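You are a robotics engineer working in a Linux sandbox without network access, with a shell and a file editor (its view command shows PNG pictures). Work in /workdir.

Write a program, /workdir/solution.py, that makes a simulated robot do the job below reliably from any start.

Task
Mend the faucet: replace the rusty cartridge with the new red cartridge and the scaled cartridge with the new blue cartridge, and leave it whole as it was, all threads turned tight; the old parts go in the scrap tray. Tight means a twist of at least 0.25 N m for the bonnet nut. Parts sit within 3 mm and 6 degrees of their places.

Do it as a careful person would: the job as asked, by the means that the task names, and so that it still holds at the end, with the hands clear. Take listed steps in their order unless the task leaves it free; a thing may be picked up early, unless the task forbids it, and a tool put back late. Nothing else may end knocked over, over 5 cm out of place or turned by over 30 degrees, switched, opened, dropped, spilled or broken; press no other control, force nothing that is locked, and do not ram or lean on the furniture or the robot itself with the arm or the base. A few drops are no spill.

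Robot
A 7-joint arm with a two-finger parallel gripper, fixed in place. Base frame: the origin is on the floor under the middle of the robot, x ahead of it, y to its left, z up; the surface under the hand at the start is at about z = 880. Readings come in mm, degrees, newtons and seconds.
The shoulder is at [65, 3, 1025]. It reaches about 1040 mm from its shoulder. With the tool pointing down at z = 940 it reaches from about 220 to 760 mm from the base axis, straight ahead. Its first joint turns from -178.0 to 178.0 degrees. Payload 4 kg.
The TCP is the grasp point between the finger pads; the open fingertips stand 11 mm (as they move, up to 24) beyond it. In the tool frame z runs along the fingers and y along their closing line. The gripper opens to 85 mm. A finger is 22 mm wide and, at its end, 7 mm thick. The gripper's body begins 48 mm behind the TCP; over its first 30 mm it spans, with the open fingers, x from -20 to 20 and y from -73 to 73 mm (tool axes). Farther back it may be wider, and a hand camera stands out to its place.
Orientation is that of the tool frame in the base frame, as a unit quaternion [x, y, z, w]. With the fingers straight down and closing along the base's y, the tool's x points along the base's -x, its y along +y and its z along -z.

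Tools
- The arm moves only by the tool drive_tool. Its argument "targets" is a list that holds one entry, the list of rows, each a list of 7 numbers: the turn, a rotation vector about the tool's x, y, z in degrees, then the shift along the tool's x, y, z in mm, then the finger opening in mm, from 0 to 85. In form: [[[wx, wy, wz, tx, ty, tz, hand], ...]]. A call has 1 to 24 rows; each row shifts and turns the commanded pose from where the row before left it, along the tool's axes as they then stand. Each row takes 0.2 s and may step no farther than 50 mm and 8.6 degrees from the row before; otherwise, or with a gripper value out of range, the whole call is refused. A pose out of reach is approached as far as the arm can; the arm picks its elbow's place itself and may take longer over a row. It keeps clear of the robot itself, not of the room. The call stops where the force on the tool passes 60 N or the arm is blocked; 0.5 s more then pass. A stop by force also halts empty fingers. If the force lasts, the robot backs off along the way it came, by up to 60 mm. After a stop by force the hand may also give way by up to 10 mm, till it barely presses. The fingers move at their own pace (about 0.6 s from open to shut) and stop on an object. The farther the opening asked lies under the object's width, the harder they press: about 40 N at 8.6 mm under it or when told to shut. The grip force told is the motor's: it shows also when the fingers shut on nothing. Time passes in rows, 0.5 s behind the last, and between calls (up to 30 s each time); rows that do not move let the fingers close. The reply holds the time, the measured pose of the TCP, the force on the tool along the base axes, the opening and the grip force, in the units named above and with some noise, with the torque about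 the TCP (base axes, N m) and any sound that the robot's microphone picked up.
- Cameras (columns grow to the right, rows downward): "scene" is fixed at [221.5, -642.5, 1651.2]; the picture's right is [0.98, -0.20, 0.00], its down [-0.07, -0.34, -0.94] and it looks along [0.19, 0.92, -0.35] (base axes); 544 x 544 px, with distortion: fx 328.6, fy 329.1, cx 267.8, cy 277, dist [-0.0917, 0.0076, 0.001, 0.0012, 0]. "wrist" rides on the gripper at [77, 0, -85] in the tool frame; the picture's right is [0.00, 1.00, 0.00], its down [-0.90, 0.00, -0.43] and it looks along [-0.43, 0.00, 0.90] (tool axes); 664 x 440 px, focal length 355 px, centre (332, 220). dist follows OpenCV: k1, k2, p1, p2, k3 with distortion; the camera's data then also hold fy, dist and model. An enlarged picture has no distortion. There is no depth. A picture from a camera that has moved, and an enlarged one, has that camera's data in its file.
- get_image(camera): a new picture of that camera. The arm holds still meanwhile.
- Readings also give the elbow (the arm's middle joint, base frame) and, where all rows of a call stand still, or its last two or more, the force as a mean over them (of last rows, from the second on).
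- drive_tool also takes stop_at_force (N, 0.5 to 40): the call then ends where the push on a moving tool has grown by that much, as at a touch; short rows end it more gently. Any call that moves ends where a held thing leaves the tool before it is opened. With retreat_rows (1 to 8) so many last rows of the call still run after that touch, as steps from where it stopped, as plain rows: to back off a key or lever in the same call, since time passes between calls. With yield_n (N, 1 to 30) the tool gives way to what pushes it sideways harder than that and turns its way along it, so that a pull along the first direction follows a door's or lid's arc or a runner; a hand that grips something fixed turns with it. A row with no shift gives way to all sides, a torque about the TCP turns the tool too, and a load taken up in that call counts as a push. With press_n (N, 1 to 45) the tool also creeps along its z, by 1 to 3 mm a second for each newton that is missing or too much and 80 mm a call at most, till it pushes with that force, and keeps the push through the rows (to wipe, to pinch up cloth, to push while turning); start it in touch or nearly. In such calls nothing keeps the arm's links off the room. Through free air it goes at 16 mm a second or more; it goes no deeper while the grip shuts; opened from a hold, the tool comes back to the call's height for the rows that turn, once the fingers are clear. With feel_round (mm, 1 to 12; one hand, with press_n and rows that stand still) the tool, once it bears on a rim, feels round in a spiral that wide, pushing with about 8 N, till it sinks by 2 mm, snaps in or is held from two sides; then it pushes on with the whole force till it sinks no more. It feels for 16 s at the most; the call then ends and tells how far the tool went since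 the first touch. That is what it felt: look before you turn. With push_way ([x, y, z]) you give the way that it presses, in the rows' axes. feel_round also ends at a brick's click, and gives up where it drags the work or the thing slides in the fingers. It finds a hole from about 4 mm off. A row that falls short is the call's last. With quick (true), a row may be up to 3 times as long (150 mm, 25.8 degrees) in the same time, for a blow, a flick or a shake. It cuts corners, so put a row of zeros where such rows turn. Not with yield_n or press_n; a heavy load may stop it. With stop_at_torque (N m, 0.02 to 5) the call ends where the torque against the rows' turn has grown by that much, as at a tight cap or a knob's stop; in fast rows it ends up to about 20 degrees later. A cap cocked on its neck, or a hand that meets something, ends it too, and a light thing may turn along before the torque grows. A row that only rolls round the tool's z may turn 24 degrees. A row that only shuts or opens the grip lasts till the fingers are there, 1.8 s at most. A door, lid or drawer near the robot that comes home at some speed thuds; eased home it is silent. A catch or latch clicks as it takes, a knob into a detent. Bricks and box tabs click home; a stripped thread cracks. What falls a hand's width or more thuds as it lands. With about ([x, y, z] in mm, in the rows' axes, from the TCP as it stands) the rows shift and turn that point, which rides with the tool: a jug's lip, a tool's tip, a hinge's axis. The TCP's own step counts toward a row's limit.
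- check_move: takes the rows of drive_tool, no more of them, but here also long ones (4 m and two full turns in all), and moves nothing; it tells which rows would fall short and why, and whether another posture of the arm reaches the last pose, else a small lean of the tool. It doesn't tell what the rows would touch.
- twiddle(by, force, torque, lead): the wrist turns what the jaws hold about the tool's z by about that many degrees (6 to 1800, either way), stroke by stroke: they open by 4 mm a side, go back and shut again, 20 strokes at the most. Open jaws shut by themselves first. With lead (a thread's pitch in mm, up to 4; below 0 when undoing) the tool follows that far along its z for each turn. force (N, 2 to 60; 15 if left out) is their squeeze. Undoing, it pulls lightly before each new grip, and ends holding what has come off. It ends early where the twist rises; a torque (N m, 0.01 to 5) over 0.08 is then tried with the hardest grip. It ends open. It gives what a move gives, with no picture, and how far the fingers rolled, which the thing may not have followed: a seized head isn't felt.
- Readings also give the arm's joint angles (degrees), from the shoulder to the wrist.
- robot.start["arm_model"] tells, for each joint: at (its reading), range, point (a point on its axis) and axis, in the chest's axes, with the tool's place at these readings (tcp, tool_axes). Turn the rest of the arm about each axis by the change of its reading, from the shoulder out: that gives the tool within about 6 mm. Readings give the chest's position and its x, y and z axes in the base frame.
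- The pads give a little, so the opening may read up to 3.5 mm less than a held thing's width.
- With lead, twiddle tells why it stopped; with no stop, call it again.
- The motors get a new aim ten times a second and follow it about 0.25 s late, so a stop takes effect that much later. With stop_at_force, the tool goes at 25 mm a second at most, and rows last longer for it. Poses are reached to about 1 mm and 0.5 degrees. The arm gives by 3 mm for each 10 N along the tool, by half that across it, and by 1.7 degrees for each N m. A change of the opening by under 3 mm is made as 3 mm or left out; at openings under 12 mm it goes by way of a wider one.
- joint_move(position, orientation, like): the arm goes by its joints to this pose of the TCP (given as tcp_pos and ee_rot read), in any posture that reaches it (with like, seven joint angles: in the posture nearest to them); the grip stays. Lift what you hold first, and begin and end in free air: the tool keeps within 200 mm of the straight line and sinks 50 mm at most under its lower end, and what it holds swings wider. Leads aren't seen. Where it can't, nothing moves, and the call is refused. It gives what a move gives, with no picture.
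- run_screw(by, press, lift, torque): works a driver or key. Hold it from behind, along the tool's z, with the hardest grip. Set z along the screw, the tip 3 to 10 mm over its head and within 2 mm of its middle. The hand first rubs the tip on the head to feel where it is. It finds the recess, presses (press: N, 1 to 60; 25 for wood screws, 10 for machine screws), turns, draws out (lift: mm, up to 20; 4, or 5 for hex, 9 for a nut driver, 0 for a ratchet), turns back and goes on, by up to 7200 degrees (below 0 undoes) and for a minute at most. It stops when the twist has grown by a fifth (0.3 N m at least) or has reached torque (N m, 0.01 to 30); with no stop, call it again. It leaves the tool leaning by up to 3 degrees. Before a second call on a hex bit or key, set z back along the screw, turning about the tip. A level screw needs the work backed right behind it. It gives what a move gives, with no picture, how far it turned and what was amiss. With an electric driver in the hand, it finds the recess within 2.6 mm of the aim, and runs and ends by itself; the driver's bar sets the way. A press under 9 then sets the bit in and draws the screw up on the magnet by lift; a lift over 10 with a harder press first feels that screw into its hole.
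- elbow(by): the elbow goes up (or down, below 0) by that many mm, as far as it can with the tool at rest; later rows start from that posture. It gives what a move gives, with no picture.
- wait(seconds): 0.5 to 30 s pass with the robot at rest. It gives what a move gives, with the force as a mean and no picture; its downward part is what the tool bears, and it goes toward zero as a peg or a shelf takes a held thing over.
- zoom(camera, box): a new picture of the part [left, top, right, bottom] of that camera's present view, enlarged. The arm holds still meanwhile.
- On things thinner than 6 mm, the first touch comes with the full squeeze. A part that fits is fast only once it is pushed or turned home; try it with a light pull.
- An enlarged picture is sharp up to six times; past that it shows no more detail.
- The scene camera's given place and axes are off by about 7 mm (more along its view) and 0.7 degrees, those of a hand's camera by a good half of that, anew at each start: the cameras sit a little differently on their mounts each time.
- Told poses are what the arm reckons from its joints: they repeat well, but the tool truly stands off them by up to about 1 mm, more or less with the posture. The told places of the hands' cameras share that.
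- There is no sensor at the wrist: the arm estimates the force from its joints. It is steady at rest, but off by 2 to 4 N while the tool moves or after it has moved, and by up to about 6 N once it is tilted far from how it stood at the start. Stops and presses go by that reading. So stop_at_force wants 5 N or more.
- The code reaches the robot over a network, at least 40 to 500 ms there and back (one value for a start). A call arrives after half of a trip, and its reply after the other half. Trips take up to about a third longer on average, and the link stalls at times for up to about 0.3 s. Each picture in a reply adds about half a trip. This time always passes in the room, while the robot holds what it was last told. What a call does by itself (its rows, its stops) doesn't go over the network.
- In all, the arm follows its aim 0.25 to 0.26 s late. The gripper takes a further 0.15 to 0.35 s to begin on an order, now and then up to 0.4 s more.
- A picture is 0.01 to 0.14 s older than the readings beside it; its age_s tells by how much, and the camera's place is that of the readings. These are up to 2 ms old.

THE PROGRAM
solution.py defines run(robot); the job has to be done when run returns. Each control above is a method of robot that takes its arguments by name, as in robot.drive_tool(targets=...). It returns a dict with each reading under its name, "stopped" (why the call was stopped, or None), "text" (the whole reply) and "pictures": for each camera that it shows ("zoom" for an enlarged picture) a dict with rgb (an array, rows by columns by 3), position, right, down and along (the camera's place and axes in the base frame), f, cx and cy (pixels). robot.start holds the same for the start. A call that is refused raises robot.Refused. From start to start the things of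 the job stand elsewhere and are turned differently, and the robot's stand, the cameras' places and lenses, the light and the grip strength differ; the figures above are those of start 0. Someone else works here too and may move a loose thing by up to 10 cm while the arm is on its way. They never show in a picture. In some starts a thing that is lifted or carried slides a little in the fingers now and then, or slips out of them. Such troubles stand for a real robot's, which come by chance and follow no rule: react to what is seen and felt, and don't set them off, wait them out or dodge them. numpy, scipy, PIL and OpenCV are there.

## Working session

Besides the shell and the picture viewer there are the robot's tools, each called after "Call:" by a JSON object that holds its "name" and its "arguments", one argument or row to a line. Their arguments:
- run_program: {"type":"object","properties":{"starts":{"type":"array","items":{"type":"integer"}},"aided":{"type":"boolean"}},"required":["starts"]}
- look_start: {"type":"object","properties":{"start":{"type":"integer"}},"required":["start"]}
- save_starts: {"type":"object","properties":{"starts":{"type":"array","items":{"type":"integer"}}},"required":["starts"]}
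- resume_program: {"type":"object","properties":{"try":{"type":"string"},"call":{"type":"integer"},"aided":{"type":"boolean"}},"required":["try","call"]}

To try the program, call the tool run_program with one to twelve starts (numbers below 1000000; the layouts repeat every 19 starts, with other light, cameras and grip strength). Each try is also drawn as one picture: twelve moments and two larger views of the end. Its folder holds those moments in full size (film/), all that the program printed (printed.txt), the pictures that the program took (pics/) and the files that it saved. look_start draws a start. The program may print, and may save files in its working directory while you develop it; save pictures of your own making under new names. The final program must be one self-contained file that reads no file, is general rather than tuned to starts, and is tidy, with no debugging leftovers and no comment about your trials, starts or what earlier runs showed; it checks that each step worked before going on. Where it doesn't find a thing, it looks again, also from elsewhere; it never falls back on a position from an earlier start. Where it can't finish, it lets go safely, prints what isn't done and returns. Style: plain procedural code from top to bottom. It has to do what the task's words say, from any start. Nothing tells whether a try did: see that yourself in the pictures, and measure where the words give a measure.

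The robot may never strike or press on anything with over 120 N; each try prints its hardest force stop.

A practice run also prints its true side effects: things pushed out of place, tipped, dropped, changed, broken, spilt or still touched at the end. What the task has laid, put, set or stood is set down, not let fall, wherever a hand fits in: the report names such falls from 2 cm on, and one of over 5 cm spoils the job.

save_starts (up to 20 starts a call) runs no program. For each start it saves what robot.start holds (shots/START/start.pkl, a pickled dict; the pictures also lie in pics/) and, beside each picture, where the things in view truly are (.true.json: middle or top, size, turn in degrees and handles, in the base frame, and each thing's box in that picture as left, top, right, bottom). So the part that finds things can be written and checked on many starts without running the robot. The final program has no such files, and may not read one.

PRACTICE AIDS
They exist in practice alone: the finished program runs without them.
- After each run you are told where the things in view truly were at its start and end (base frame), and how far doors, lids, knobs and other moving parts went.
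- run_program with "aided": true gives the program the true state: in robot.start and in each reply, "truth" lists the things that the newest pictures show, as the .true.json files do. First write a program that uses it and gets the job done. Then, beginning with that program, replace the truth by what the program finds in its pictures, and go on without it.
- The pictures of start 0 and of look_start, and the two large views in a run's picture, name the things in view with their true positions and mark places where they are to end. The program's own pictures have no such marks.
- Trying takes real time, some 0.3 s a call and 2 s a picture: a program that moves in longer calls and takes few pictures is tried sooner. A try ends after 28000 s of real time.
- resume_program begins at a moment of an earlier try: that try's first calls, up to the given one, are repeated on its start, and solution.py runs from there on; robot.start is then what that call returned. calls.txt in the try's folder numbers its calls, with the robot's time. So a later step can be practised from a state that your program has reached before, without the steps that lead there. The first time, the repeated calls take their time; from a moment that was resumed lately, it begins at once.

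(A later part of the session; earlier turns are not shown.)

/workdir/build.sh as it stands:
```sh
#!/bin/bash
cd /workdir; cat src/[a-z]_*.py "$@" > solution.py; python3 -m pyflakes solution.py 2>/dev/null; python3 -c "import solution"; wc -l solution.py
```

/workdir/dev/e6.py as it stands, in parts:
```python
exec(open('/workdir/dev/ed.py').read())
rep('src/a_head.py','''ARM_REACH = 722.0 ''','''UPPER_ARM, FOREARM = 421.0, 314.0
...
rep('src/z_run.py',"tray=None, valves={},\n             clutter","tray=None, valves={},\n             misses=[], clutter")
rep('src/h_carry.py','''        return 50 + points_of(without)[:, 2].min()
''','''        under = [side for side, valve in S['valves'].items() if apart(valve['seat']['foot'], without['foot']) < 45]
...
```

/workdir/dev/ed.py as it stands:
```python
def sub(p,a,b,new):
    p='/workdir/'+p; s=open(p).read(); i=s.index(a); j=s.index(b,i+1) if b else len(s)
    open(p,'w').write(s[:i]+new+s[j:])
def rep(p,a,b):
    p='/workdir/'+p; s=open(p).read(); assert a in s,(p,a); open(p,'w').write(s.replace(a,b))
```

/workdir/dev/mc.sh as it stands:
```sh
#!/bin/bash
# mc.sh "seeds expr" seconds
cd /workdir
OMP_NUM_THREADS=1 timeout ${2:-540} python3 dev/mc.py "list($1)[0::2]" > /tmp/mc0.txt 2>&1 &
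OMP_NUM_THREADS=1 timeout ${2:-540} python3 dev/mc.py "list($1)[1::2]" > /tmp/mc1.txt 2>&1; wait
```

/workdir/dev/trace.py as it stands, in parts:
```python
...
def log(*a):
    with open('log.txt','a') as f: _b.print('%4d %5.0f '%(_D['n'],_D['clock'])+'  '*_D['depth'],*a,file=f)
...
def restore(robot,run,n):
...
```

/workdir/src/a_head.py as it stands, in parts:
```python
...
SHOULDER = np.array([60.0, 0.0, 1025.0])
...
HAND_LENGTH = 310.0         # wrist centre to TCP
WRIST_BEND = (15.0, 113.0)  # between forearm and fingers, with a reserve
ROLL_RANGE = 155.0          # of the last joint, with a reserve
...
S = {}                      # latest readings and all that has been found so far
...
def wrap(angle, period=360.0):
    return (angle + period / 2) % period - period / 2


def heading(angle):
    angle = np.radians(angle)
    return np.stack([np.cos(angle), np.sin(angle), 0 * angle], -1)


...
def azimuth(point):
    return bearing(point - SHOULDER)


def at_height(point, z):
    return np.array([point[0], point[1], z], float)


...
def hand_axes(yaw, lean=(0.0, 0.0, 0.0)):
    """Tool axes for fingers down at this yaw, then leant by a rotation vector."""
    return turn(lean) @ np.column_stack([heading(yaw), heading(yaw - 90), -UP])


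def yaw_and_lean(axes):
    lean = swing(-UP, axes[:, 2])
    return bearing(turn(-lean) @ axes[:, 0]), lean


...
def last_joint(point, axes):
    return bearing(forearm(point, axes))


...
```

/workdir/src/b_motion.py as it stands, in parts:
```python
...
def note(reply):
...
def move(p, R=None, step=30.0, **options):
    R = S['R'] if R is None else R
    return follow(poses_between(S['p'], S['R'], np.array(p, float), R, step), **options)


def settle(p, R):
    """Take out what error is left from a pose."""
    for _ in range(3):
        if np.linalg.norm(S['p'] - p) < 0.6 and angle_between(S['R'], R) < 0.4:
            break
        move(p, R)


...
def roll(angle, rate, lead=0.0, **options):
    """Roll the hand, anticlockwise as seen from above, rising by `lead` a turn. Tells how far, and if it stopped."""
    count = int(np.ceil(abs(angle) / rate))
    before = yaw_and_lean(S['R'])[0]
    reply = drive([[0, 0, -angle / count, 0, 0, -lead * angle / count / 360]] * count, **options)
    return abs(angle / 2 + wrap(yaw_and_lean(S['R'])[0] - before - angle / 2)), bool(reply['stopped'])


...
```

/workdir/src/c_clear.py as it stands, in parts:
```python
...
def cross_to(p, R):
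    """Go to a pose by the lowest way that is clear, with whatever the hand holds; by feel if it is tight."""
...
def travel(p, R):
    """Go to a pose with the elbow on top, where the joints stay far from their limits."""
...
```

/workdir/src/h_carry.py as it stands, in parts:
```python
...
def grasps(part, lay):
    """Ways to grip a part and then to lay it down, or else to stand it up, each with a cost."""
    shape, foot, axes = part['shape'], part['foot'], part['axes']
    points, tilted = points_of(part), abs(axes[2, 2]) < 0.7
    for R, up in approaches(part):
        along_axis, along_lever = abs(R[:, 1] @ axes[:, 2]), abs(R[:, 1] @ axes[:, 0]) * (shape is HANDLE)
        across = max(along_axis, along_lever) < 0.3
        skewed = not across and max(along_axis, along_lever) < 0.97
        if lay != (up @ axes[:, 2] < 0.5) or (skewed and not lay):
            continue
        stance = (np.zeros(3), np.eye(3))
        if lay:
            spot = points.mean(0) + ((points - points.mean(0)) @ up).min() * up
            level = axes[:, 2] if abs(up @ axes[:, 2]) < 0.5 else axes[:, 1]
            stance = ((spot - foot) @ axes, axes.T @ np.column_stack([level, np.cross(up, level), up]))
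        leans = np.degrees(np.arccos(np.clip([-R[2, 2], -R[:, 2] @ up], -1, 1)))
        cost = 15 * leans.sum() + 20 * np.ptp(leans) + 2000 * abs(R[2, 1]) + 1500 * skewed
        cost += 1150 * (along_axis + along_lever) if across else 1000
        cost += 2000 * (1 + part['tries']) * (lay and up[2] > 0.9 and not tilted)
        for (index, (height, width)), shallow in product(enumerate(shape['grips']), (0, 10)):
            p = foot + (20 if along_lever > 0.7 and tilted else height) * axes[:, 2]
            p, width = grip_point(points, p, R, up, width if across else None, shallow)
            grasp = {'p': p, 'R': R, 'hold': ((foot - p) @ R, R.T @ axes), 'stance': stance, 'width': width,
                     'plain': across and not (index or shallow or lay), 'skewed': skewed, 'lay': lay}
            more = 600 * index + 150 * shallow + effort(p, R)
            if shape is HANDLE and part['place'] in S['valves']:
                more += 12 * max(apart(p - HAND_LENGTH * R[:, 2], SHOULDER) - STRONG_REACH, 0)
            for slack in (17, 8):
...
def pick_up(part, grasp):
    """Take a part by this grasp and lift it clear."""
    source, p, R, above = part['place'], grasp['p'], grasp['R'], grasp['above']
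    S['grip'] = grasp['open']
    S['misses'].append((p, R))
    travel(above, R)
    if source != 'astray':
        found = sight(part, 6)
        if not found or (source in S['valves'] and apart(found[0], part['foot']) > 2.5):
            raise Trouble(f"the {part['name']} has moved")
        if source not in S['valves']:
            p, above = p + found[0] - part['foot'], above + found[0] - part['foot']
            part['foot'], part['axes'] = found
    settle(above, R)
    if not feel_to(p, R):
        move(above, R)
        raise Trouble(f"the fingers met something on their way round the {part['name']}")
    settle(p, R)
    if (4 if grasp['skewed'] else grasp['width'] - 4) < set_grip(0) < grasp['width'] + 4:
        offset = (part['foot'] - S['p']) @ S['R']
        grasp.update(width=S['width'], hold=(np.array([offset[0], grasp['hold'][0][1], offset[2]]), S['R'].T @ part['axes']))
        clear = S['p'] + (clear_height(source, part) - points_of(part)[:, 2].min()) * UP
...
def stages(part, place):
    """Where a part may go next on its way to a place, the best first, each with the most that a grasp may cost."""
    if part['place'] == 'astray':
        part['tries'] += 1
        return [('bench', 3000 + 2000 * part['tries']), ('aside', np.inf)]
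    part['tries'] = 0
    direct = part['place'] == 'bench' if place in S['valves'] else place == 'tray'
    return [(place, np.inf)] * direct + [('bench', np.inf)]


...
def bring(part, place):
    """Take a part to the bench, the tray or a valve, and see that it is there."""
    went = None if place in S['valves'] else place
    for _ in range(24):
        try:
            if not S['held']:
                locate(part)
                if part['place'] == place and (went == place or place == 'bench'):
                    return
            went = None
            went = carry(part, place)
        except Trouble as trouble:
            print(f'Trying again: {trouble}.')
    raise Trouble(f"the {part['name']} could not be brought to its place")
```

Call:
{"name": "resume_program", "arguments": {
  "try": "039_start24",
  "call": 1128,
  "aided": true
}}

```text
start 24: the program ran to its end; ended at 1780 s after 10 calls; force stops 0; side effects: none; picture: runs/040_start24/film.png
truly, at the start (base frame, mm): red cartridge middle [657.0, 308.0, 915.0], turned -166.0 degrees; blue cartridge middle [263.0, 155.0, 915.0], turned 108.0 degrees; bonnet nut middle [582.0, 225.0, 970.0], turned -180.0 degrees; hot lever handle middle [603.0, 225.0, 1009.0], turned -180.0 degrees; bonnet nut middle [378.0, 225.0, 970.0], turned -180.0 degrees; cold lever handle middle [357.0, 225.0, 1009.0], turned -180.0 degrees; faucet scrap top [725.0, 156.0, 884.0], turned -179.0 degrees; copper pipe piece middle [427.0, -50.0, 887.0], turned 94.0 degrees; copper pipe piece middle [358.0, -70.0, 887.0], turned 83.0 degrees; tool battery middle [595.0, -75.0, 910.0], turned -17.0 degrees; tool battery middle [720.0, -100.0, 910.0], turned 9.0 degrees; faucet stand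 middle [480.0, 240.0, 985.0], turned -180.0 degrees
truly, at the end (base frame, mm): blue cartridge middle [378.0, 225.0, 979.0], turned -176.0 degrees; bonnet nut middle [581.0, 225.0, 970.0], turned -173.0 degrees; hot lever handle middle [603.0, 225.0, 1009.0], turned 180.0 degrees; bonnet nut middle [378.0, 225.0, 970.0], turned -164.0 degrees; cold lever handle middle [546.0, 134.0, 894.0], turned 87.0 degrees; rusty cartridge middle [705.0, 122.0, 919.0], turned 155.0 degrees; scaled cartridge middle [707.0, 193.0, 919.0], turned -160.0 degrees; faucet scrap top [725.0, 156.0, 884.0], turned -179.0 degrees; faucet stand middle [480.0, 241.0, 985.0], turned -180.0 degrees; tool battery middle [595.0, -75.0, 910.0], turned -17.0 degrees; copper pipe piece middle [427.0, -50.0, 887.0], turned 94.0 degrees; scrap tray middle [725.0, 156.0, 895.0], turned -179.0 degrees; copper pipe piece middle [358.0, -70.0, 887.0], turned 83.0 degrees; tool battery middle [720.0, -100.0, 910.0], turned 9.0 degrees; copper coupling middle [796.0, 25.0, 896.0], turned 25.0 degrees; drain drawer middle [604.0, 226.0, 761.0], slid to 0.0 (shut 0.0, open 344.0)
truly, parts that move: drain drawer slides from 0 (shut) to 344 (open) mm: 0 at the start, 0 to 0 on the way, 0 at the end; tape drawer slides from 0 (shut) to 344 (open) mm: 0 at the start, 0 to 0 on the way, 0 at the end
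```

```bash
cd /workdir && cat runs/040_start24/log.txt | cut -c1-200; tail -12 runs/040_start24/calls.txt
```

```text
1128     0  J [-151.2   51.3 -145.8   90.4   19.9   82.    18.1]
1131  1760  travel [ 647.57  301.43 1094.96] ax30.2/14.9 -> None err 0.9 j [-144.  -42. -146.   40.  -26.   87.   16.] drift 12 
1136  1778  travel [ 646.05   86.6  1095.47] ax15.3/15.2 -> None err 0.7 j [12. 28.  6. 63. -3. 74.  8.] drift 3 
1138  1780  travel [ 512.46   94.14 1094.26] ax15.1/0.3 -> None err 1.0 j [15. 21.  5. 72. -2. 88.  5.] drift 2 
1138  1780  END cpu 1
1127 1750.8 s drive_tool
1128 1751.6 s drive_tool
1129 1753.6 s elbow
1130 1759.1 s drive_tool
1131 1759.9 s drive_tool
1132 1761.4 s elbow
1133 1764.8 s drive_tool
1134 1772.3 s joint_move
1135 1776.1 s drive_tool
1136 1777.7 s drive_tool
1137 1779.6 s drive_tool
1138 1780.4 s drive_tool
```

```bash
cd /workdir && sed -i 's/^WRIST_BEND = (15.0, 113.0)/WRIST_BEND = (24.0, 113.0)/' src/a_head.py && ./build.sh && bash dev/mc.sh "range(0,120)" 540; cat /tmp/mc?.txt | wc -l; cat /tmp/mc?.txt | grep -vE " ok " ; cat /tmp/mc?.txt | grep " ok " | awk '{n=gsub(/(up|lay|skew)\(/,"&"); c[n]++} END{for(k in c) print k,c[k]}'
```

```text
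1764 solution.py
120
97 18 hot bonnet nut tilt180 along 247 front 31 dir -52 r 756 FAIL none none cpu4
1 33
2 69
3 17
```

```bash
cd /workdir && cat > dev/y5.py <<'E'

def _run(robot):
    restore(robot,'039_start24',1128); note(robot.start)
    log('J',S['joints'])
    for b in S['survey'][:2]:
        travel(*b['hand'][:2])
    for k,yaw in enumerate((75,-100,170,10)):
        p,R=np.array([450.,60,1230]),hand_axes(yaw)
        travel(p,R)
        like=[azimuth(p),20,40*(k%2),75,150,-95,wrap(last_joint(p,R)+180)]
        try: note(robot.joint_move(position=list(map(float,p)),like=list(map(float,like)),orientation=list(map(float,Rotation.from_matrix(R).as_quat()))))
        except robot.Refused as e: log('REF',e); continue
        log('J',S['joints'])
        move(np.array([505.,97,1013]),R); log('J',S['joints'])
        try: travel(*S['survey'][k]['hand'][:2])
        except (Trouble,robot.Refused) as e: log('FAIL',e)
E
./build.sh dev/trace.py dev/y5.py
```

```text
1870 solution.py
```

Call:
{"name": "resume_program", "arguments": {
  "try": "039_start24",
  "call": 1128,
  "aided": true
}}

```text
start 24: the program ran to its end; ended at 1801 s after 16 calls; force stops 0; side effects: none; picture: runs/041_start24/film.png
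truly, at the start (base frame, mm): red cartridge middle [657.0, 308.0, 915.0], turned -166.0 degrees; blue cartridge middle [263.0, 155.0, 915.0], turned 108.0 degrees; bonnet nut middle [582.0, 225.0, 970.0], turned -180.0 degrees; hot lever handle middle [603.0, 225.0, 1009.0], turned -180.0 degrees; bonnet nut middle [378.0, 225.0, 970.0], turned -180.0 degrees; cold lever handle middle [357.0, 225.0, 1009.0], turned -180.0 degrees; faucet scrap top [725.0, 156.0, 884.0], turned -179.0 degrees; copper pipe piece middle [427.0, -50.0, 887.0], turned 94.0 degrees; copper pipe piece middle [358.0, -70.0, 887.0], turned 83.0 degrees; tool battery middle [595.0, -75.0, 910.0], turned -17.0 degrees; tool battery middle [720.0, -100.0, 910.0], turned 9.0 degrees; faucet stand middle [480.0, 240.0, 985.0], turned -180.0 degrees
truly, at the end (base frame, mm): blue cartridge middle [378.0, 225.0, 979.0], turned -176.0 degrees; bonnet nut middle [581.0, 225.0, 970.0], turned -173.0 degrees; hot lever handle middle [603.0, 225.0, 1009.0], turned 180.0 degrees; bonnet nut middle [378.0, 225.0, 970.0], turned -164.0 degrees; cold lever handle middle [546.0, 134.0, 894.0], turned 87.0 degrees; rusty cartridge middle [705.0, 122.0, 919.0], turned 155.0 degrees; scaled cartridge middle [707.0, 193.0, 919.0], turned -160.0 degrees; faucet scrap top [725.0, 156.0, 884.0], turned -179.0 degrees; faucet stand middle [480.0, 241.0, 985.0], turned -180.0 degrees; copper pipe piece middle [427.0, -50.0, 887.0], turned 94.0 degrees; copper pipe piece middle [358.0, -70.0, 887.0], turned 83.0 degrees; tool battery middle [595.0, -75.0, 910.0], turned -17.0 degrees
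truly, parts that move: drain drawer slides from 0 (shut) to 344 (open) mm: 0 at the start, 0 to 0 on the way, 0 at the end
CRASH lution.py", line 1781, in call
    r=getattr(s._r,name)(**k)
           ~~~~~~~~~~~~^^
Refused: it found no way there; nothing moved
```

```bash
cd /workdir && cat runs/041_start24/log.txt | cut -c1-300; tail -32 runs/041_start24/calls.txt | tr '\n' ';'
```

```text
1128     0  J [-151.2   51.3 -145.8   90.4   19.9   82.    18.1]
1131  1760  travel [ 647.57  301.43 1094.96] ax30.2/14.9 -> None err 1.0 j [-144.  -42. -148.   41.  -24.   86.   15.] drift 12 
1135  1776  travel [ 646.05   86.6  1095.47] ax15.3/15.2 -> None err 1.1 j [12. 28.  7. 63. -3. 74.  9.] drift 3 
1137  1780  travel [ 450.   60. 1230.] ax75.0/0.0 -> None err 0.6 j [  6.  14.  -4.  56.   1. 110.  65.] drift -1 
1138  1794  J [  25.5   13.7   25.3   57.6  173.9 -109.8 -107.8]
1139  1796  J [  27.1   22.1   21.6   86.3  171.7  -73.1 -109.4]
1142  1800  !! travel Refused('it found no way there; nothing moved')
1142  1800  FAIL it found no way there; nothing moved
1144  1801  !! travel Refused('it found no way there; nothing moved')
1144  1801  Traceback (most recent call last):
  File "solution.py", line 1842, in run
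    try: _run(_Proxy(robot))
         ~~~~^^^^^^^^^^^^^^^
  File "solution.py", line 1863, in _run
    travel(p,R)
    ~~~~~~^^^^^
  File "solution.py", line 1813, in g
    try: r=f(*a,**k)
           ~^^^^^^^^
  File "solution.py", line 446, in travel
    swing_to(S['p'], hand_axes(outward))
    ~~~~~~~~^^^^^^^^^^^^^^^^^^^^^^^^^^^^
  File "solution.py", line 264, in swing_to
    note(S['robot'].joint_move(position=[float(x) for x in p], like=[float(x) for x in like],
         ~~~~~~~~~~~~~~~~~~~~~^^^^^^^^^^^^^^^^^^^^^^^^^^^^^^^^^^^^^^^^^^^^^^^^^^^^^^^^^^^^^^^
                               orientation=[float(x) for x in Rotation.from_matrix(R).as_quat()]))
                               ^^^^^^^^^^^^^^^^^^^^^^^^^^^^^^^^^^^^^^^^^^^^^^^^^^^^^^^^^^^^^^^^^^
  File "solution.py", line 1781, in call
    r=getattr(s._r,name)(**k)
           ~~~~~~~~~~~~^^
Refused: it found no way there; nothing moved

1144  1801  END cpu 1
1111 1734.7 s drive_tool;1112 1736.8 s drive_tool;1113 1738.5 s elbow;1114 1739.5 s drive_tool;1115 1744.2 s drive_tool;1116 1746.0 s drive_tool;1117 1746.8 s drive_tool;1118 1747.7 s drive_tool;1119 1748.8 s drive_tool;1120 1750.5 s drive_tool;1121 1751.6 s drive_tool;1122 1752.8 s drive_tool;1123 1753.9 s drive_tool;1124 1755.7 s drive_tool;1125 1757.6 s elbow;1126 1758.4 s drive_tool;1127 1762.5 s drive_tool;1128 1751.6 s drive_tool;1129 1753.6 s elbow;1130 1759.1 s drive_tool;1131 1759.9 s drive_tool;1132 1763.1 s drive_tool;1133 1770.8 s joint_move;1134 1774.6 s drive_tool;1135 1775.5 s drive_tool;1136 1779.0 s drive_tool;1137 1780.0 s drive_tool;1138 1793.8 s joint_move;1139 1796.2 s drive_tool;1140 1798.8 s drive_tool;1141 1799.6 s drive_tool;1142 1800.8 s drive_tool;
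```

```bash
cd /workdir && cat > dev/y5.py <<'E'

def jm(p,R,like):
    try: note(S['robot'].joint_move(position=list(map(float,p)),like=list(map(float,like)),orientation=list(map(float,Rotation.from_matrix(R).as_quat())))); return True
    except S['robot'].Refused as e: return False
def _run(robot):
    restore(robot,'039_start24',1128); note(robot.start)
    for b in S['survey'][:2]:
        travel(*b['hand'][:2])
    for yaw in (75,-100,170):
      for r,h,keep in ((330,380,1),(390,350,1),(390,350,0),(450,250,1),(330,280,1),(330,280,0),(260,380,1)):
        p,R=np.array([450.,60,1230]),hand_axes(75)
        if S['joints'][5]>0:
            move(p,R)
            if not jm(p,R,[azimuth(p),20,0,75,170,-95,wrap(last_joint(p,R)+180)]): log('noflip',S['joints']); return
        q=at_height(SHOULDER+r*heading(9),S['bench']+h)
        move(q)
        roll(wrap(yaw-yaw_and_lean(S['R'])[0]-0 if yaw>0 else -1,720) if yaw>0 else (260-yaw_and_lean(S['R'])[0]%360),20)
        j=S['joints'].round(); Q=S['R'] if keep else hand_axes(9)
        ok=jm(q,Q,[azimuth(q),10,0,75,0,95,last_joint(q,Q)])
        log(yaw,r,h,keep,j,ok,S['joints'].round())
E
./build.sh dev/trace.py dev/y5.py
```

```text
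1874 solution.py
```

Call:
{"name": "resume_program", "arguments": {
  "try": "039_start24",
  "call": 1128,
  "aided": true
}}

```text
start 24: the program ran to its end; ended at 1839 s after 39 calls; force stops 0; side effects: none; picture: runs/042_start24/film.png
truly, at the start (base frame, mm): red cartridge middle [657.0, 308.0, 915.0], turned -166.0 degrees; blue cartridge middle [263.0, 155.0, 915.0], turned 108.0 degrees; bonnet nut middle [582.0, 225.0, 970.0], turned -180.0 degrees; hot lever handle middle [603.0, 225.0, 1009.0], turned -180.0 degrees; bonnet nut middle [378.0, 225.0, 970.0], turned -180.0 degrees; cold lever handle middle [357.0, 225.0, 1009.0], turned -180.0 degrees; faucet scrap top [725.0, 156.0, 884.0], turned -179.0 degrees; copper pipe piece middle [427.0, -50.0, 887.0], turned 94.0 degrees; copper pipe piece middle [358.0, -70.0, 887.0], turned 83.0 degrees; tool battery middle [595.0, -75.0, 910.0], turned -17.0 degrees; tool battery middle [720.0, -100.0, 910.0], turned 9.0 degrees; faucet stand middle [480.0, 240.0, 985.0], turned -180.0 degrees
truly, at the end (base frame, mm): blue cartridge middle [378.0, 225.0, 979.0], turned -176.0 degrees; bonnet nut middle [581.0, 225.0, 970.0], turned -173.0 degrees; hot lever handle middle [603.0, 225.0, 1009.0], turned 180.0 degrees; bonnet nut middle [378.0, 225.0, 970.0], turned -164.0 degrees; cold lever handle middle [546.0, 134.0, 894.0], turned 87.0 degrees; rusty cartridge middle [705.0, 122.0, 919.0], turned 155.0 degrees; scaled cartridge middle [707.0, 193.0, 919.0], turned -160.0 degrees; faucet scrap top [725.0, 156.0, 884.0], turned -179.0 degrees; faucet stand middle [480.0, 241.0, 985.0], turned -180.0 degrees; copper pipe piece middle [427.0, -50.0, 887.0],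 turned 94.0 degrees; copper pipe piece middle [358.0, -70.0, 887.0], turned 83.0 degrees; tool battery middle [595.0, -75.0, 910.0], turned -17.0 degrees; tool battery middle [720.0, -100.0, 910.0], turned 9.0 degrees; scrap tray middle [725.0, 156.0, 895.0], turned -179.0 degrees
truly, parts that move: drain drawer slides from 0 (shut) to 344 (open) mm: 0 at the start, 0 to 0 on the way, 0 at the end
```

```bash
cd /workdir && cat runs/042_start24/log.txt | grep -v " roll " | cut -c1-200
```

```text
1131  1760  travel [ 647.57  301.43 1094.96] ax30.2/14.9 -> None err 1.0 j [-144.  -42. -148.   41.  -24.   86.   15.] drift 12 
1136  1776  travel [ 646.05   86.6  1095.47] ax15.3/15.2 -> None err 0.6 j [11. 28.  5. 63. -2. 74.  8.] drift 2 
1141  1795  75 330 380 1 [  46.    6.   45.   62.  175. -114. -108.] False [  46.    6.   45.   62.  175. -114. -108.]
1144  1797  75 390 350 1 [  40.   15.   47.   59.  168. -111. -103.] False [  40.   15.   47.   59.  168. -111. -103.]
1147  1799  75 390 350 0 [  40.   15.   47.   59.  168. -111. -103.] False [  40.   15.   47.   59.  168. -111. -103.]
1150  1801  75 450 250 1 [  37.   22.   46.   69.  164.  -95. -100.] False [  37.   22.   46.   69.  164.  -95. -100.]
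1153  1804  75 330 280 1 [  88.    6.   89.   85.  174.  -95. -105.] False [  88.    6.   89.   85.  174.  -95. -105.]
1156  1806  75 330 280 0 [  89.    7.   92.   85.  173.  -95. -102.] False [  89.    7.   92.   85.  173.  -95. -102.]
1159  1808  75 260 380 1 [ 108.   14.  128.   72.  167. -116.  -90.] False [ 108.   14.  128.   72.  167. -116.  -90.]
1162  1814  -100 330 380 1 [  46.    6.   46.   62.  175. -114.   78.] False [  46.    6.   46.   62.  175. -114.   78.]
1165  1834  -100 390 350 1 [  42.   15.   50.   59.  167. -111.   83.] True [  19.   13.   15.   58.   -4.  109. -105.]
1167  1839  noflip [  1.9  13.9 -10.4  56.6   2.8 109.7  63.9]
1167  1839  END cpu 1
```

```bash
cd /workdir && cat > dev/y5.py <<'E'

def jm(p,R,like):
    try: note(S['robot'].joint_move(position=list(map(float,p)),like=list(map(float,like)),orientation=list(map(float,Rotation.from_matrix(R).as_quat())))); return True
    except S['robot'].Refused as e: return False
def _run(robot):
    restore(robot,'039_start24',1128); note(robot.start)
    for b in S['survey'][:2]:
        travel(*b['hand'][:2])
    for yaw in (75,-100,140,30):
      for r,h,lean in ((500,380,55),(450,330,45)):
        q=at_height(SHOULDER+r*heading(9),S['bench']+h); Q=hand_axes(yaw,-lean*heading(99))
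        if S['joints'][5]>0:
            move(q,Q); j=S['joints'].round()
            if not jm(q,Q,[azimuth(q),0,0,75,170,-30,wrap(last_joint(q,Q)+180)]): log('noflip',S['joints']); continue
            log('flip',j,S['joints'].round())
        move(np.array([505.,97,1060]),hand_axes(yaw)); log('low',S['joints'].round())
        try: cross_to(q,Q)
        except Trouble as t: log('T',t)
        j=S['joints'].round()
        ok=jm(q,Q,[azimuth(q),10,0,75,0,95,last_joint(q,Q)])
        log(yaw,r,h,j,ok,S['joints'].round())
E
./build.sh dev/trace.py dev/y5.py
```

```text
1875 solution.py
```

Call:
{"name": "resume_program", "arguments": {
  "try": "039_start24",
  "call": 1128,
  "aided": true
}}

```text
start 24: the program ran to its end; ended at 1918 s after 44 calls; force stops 0; side effects: none; picture: runs/043_start24/film.png
truly, at the start (base frame, mm): red cartridge middle [657.0, 308.0, 915.0], turned -166.0 degrees; blue cartridge middle [263.0, 155.0, 915.0], turned 108.0 degrees; bonnet nut middle [582.0, 225.0, 970.0], turned -180.0 degrees; hot lever handle middle [603.0, 225.0, 1009.0], turned -180.0 degrees; bonnet nut middle [378.0, 225.0, 970.0], turned -180.0 degrees; cold lever handle middle [357.0, 225.0, 1009.0], turned -180.0 degrees; faucet scrap top [725.0, 156.0, 884.0], turned -179.0 degrees; copper pipe piece middle [427.0, -50.0, 887.0], turned 94.0 degrees; copper pipe piece middle [358.0, -70.0, 887.0], turned 83.0 degrees; tool battery middle [595.0, -75.0, 910.0], turned -17.0 degrees; tool battery middle [720.0, -100.0, 910.0], turned 9.0 degrees; faucet stand middle [480.0, 240.0, 985.0], turned -180.0 degrees
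truly, at the end (base frame, mm): blue cartridge middle [378.0, 225.0, 979.0], turned -176.0 degrees; bonnet nut middle [581.0, 225.0, 970.0], turned -173.0 degrees; hot lever handle middle [603.0, 225.0, 1009.0], turned 180.0 degrees; bonnet nut middle [378.0, 225.0, 970.0], turned -164.0 degrees; cold lever handle middle [546.0, 134.0, 894.0], turned 87.0 degrees; rusty cartridge middle [705.0, 122.0, 919.0], turned 155.0 degrees; scaled cartridge middle [707.0, 193.0, 919.0], turned -160.0 degrees; faucet scrap top [725.0, 156.0, 884.0], turned -179.0 degrees; faucet stand middle [480.0, 241.0, 985.0], turned -180.0 degrees; tool battery middle [595.0, -75.0, 910.0], turned -17.0 degrees; copper pipe piece middle [427.0, -50.0, 887.0], turned 94.0 degrees; copper pipe piece middle [358.0, -70.0, 887.0], turned 83.0 degrees; scrap tray middle [725.0, 156.0, 895.0], turned -179.0 degrees; tool battery middle [720.0, -100.0, 910.0], turned 9.0 degrees; copper coupling middle [796.0, 25.0, 896.0], turned 25.0 degrees
truly, parts that move: drain drawer slides from 0 (shut) to 344 (open) mm: 0 at the start, 0 to 0 on the way, 0 at the end
```

```bash
cd /workdir && cat runs/043_start24/log.txt | grep -v " roll " | cut -c1-200
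```

```text
1131  1760  travel [ 647.57  301.43 1094.96] ax30.2/14.9 -> None err 1.8 j [-144.  -42. -146.   41.  -26.   87.   15.] drift 12 
1137  1777  travel [ 646.05   86.6  1095.47] ax15.3/15.2 -> None err 1.0 j [12. 28.  6. 63. -3. 74.  9.] drift 2 
1139  1790  flip [ 10.  -9.   1. 100.  -0.  34.  67.] [ -12.   -9.  -16.   99.  171.  -35. -106.]
1140  1794  low [-133.  -31. -116.   78.  152.  -88.  -90.]
1142  1806  75 500 380 [-83. -26. -54.  99. 121. -55. -66.] True [ 58. -14.  37. 101.  27.  37.  44.]
1144  1808  noflip [ 58.2 -16.3  34.9 103.5  23.7  47.2  44.8]
1146  1824  flip [  17.   -9.    6.  100.    4.   34. -112.] [-11.  -9. -15. 100. 171. -35.  79.]
1147  1827  low [-133.  -31. -115.   78.  153.  -88.   95.]
1149  1830  -100 500 380 [-82. -26. -54.  98. 122. -55. 119.] False [-82. -26. -54.  98. 122. -55. 119.]
1150  1833  low [-128.  -40.  -96.   78.  140.  -96.  105.]
1153  1836  -100 450 330 [-85. -31. -50. 102. 124. -68. 121.] False [-85. -31. -50. 102. 124. -68. 121.]
1154  1840  > drive_tool {} stop:  [] [ 504.8   83.5 1147.9] F [ 2.4 -1.6  1.4] Tz 0.09 w 85.1 clock: 1840.1 | tcp_pos: [504.8, 83.5, 1147.9] | ee_rot: [0.973, -0.004, 0.227, -0.034] | force: [2.4, -1
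1155  1841  > drive_tool {} stop:  [] [ 504.4   84.7 1147.8] F [ 3.1 -1.7 -0.8] Tz 0.05 w 85.1 clock: 1840.9 | tcp_pos: [504.4, 84.7, 1147.8] | ee_rot: [0.973, -0.005, 0.227, -0.034] | force: [3.1, -1
1155  1841  low [-111.   -3. -116.   92.  176.  -60.  175.]
1156  1842  > drive_tool {} stop:  [] [ 504.4   84.6 1147.9] F [ 3.  -1.7 -0.7] Tz 0.06 w 85.1 clock: 1841.8 | tcp_pos: [504.4, 84.6, 1147.9] | ee_rot: [0.973, -0.005, 0.227, -0.034] | force: [3.0, -1
1156  1842  T the hand was held up on its way
1157  1850  140 500 380 [-111.   -3. -116.   92.  176.  -60.  175.] True [ 67. -16.  42. 101.  33.  39. 104.]
1159  1860  flip [ 67. -18.  39. 104.  30.  49. 104.] [-16. -12. -18. 103. 169. -44. -38.]
1160  1864  low [-132.  -32. -112.   78.  151.  -89.  -24.]
1163  1880  140 450 330 [-85. -30. -49. 102. 124. -67.   1.] True [ 35. -13.  20. 103.  11.  44. 121.]
1165  1893  flip [ 12.  -9.   2. 100.   1.  35.  20.] [  -5.   -9.  -11.  100.  174.  -34. -154.]
1166  1897  low [-133.  -31. -115.   78.  152.  -89. -135.]
1169  1901  30 500 380 [ -84.  -27.  -54.   98.  120.  -57. -110.] False [ -84.  -27.  -54.   98.  120.  -57. -110.]
1170  1903  low [-128.  -41.  -95.   77.  140.  -96. -124.]
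1172  1918  30 450 330 [ -88.  -32.  -49.  102.  121.  -70. -107.] True [ 54. -15.  32. 104.  21.  46.   2.]
1172  1918  END cpu 1
```

```bash
cd /workdir && cp old/src_039/c_clear.py src/c_clear.py && sed -i 's/^WRIST_BEND = (24.0, 113.0)/WRIST_BEND = (32.0, 113.0)/' src/a_head.py && ./build.sh && bash dev/mc.sh "range(0,160)" 560; cat /tmp/mc?.txt | wc -l; cat /tmp/mc?.txt | grep -vE " ok " ; cat /tmp/mc?.txt | grep " ok " | awk '{n=gsub(/(up|lay|skew)\(/,"&"); c[n]++} END{for(k in c) print k,c[k]}'
```

```text
1762 solution.py
160
97 18 hot bonnet nut tilt180 along 247 front 31 dir -52 r 756 FAIL none none cpu4
153 26 cold handle tilt0 along -91 front -76 dir 29 r 324 FAIL none none cpu1
1 48
2 88
3 22
```

```bash
cd /workdir && cat > /tmp/e.py <<'E'
exec(open('dev/ed.py').read())
rep('src/h_carry.py','''        if lay != (up @ axes[:, 2] < 0.5) or (skewed and not lay):
            continue
''','''        to_stand, as_it_is = up @ axes[:, 2] > 0.5, up[2] > 0.9 and not tilted
        if not (as_it_is or not to_stand if lay else to_stand and not skewed):
            continue
''')
rep('src/h_carry.py','''        cost += 2000 * (1 + part['tries']) * (lay and up[2] > 0.9 and not tilted)
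''','''        cost += 2000 * (1 + part['tries']) * (lay and as_it_is)
''')
rep('src/h_carry.py','''    return [(place, np.inf)] * direct + [('bench', np.inf)]
''','''    return [(place, np.inf)] * direct + [('bench', np.inf)] + [('aside', np.inf)] * (part['place'] == 'bench')
''')
E
python3 /tmp/e.py; ./build.sh; python3 dev/mc.py "[153,97]"; sed -i 's/^WRIST_BEND = (32.0, 113.0)/WRIST_BEND = (15.0, 113.0)/' src/a_head.py; ./build.sh;  python3 dev/mc.py "[153]"; sed -i 's/^WRIST_BEND = (15.0, 113.0)/WRIST_BEND = (30.0, 113.0)/' src/a_head.py; ./build.sh
```

```text
1763 solution.py
153 26 cold handle tilt0 along -91 front -76 dir 29 r 324 ok skew(w55 r12 c0/0 l0) cpu2
97 18 hot bonnet nut tilt180 along 247 front 31 dir -52 r 756 FAIL none none cpu4
1763 solution.py
153 26 cold handle tilt0 along -91 front -76 dir 29 r 324 ok up(w28 r3 c0/0 l24) cpu0
1763 solution.py
```

```bash
cd /workdir && cat > /tmp/e.py <<'E'
exec(open('dev/ed.py').read())
rep('src/h_carry.py','''        to_stand, as_it_is = up @ axes[:, 2] > 0.5, up[2] > 0.9 and not tilted
        if not (as_it_is or not to_stand if lay else to_stand and not skewed):
            continue
''','''        ends_upright, as_it_is = up @ axes[:, 2] > 0.5, up[2] > 0.9 and not tilted
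        if (lay and ends_upright and not as_it_is) or (not lay and (skewed or not ends_upright)):
            continue
''')
rep('src/h_carry.py','''    S['misses'].append((p, R))
    travel(above, R)
    S['misses'].pop()
    settle(above, R)
    return p, R, spot
''','''    try:
        travel(above, R)
    except Trouble:
        if S['held']:
            S['misses'].append((p, R))
        raise
    settle(above, R)
    return p, R, spot
''')
rep('src/h_carry.py','''    went = None if place in S['valves'] else place
''','''    went, S['misses'] = None if place in S['valves'] else place, []
''')
E
python3 /tmp/e.py; sed -i 's/^SEED=2/SEED=3/' dev/y3.py; ./build.sh dev/trace.py dev/y3.py
```

```text
1896 solution.py
```

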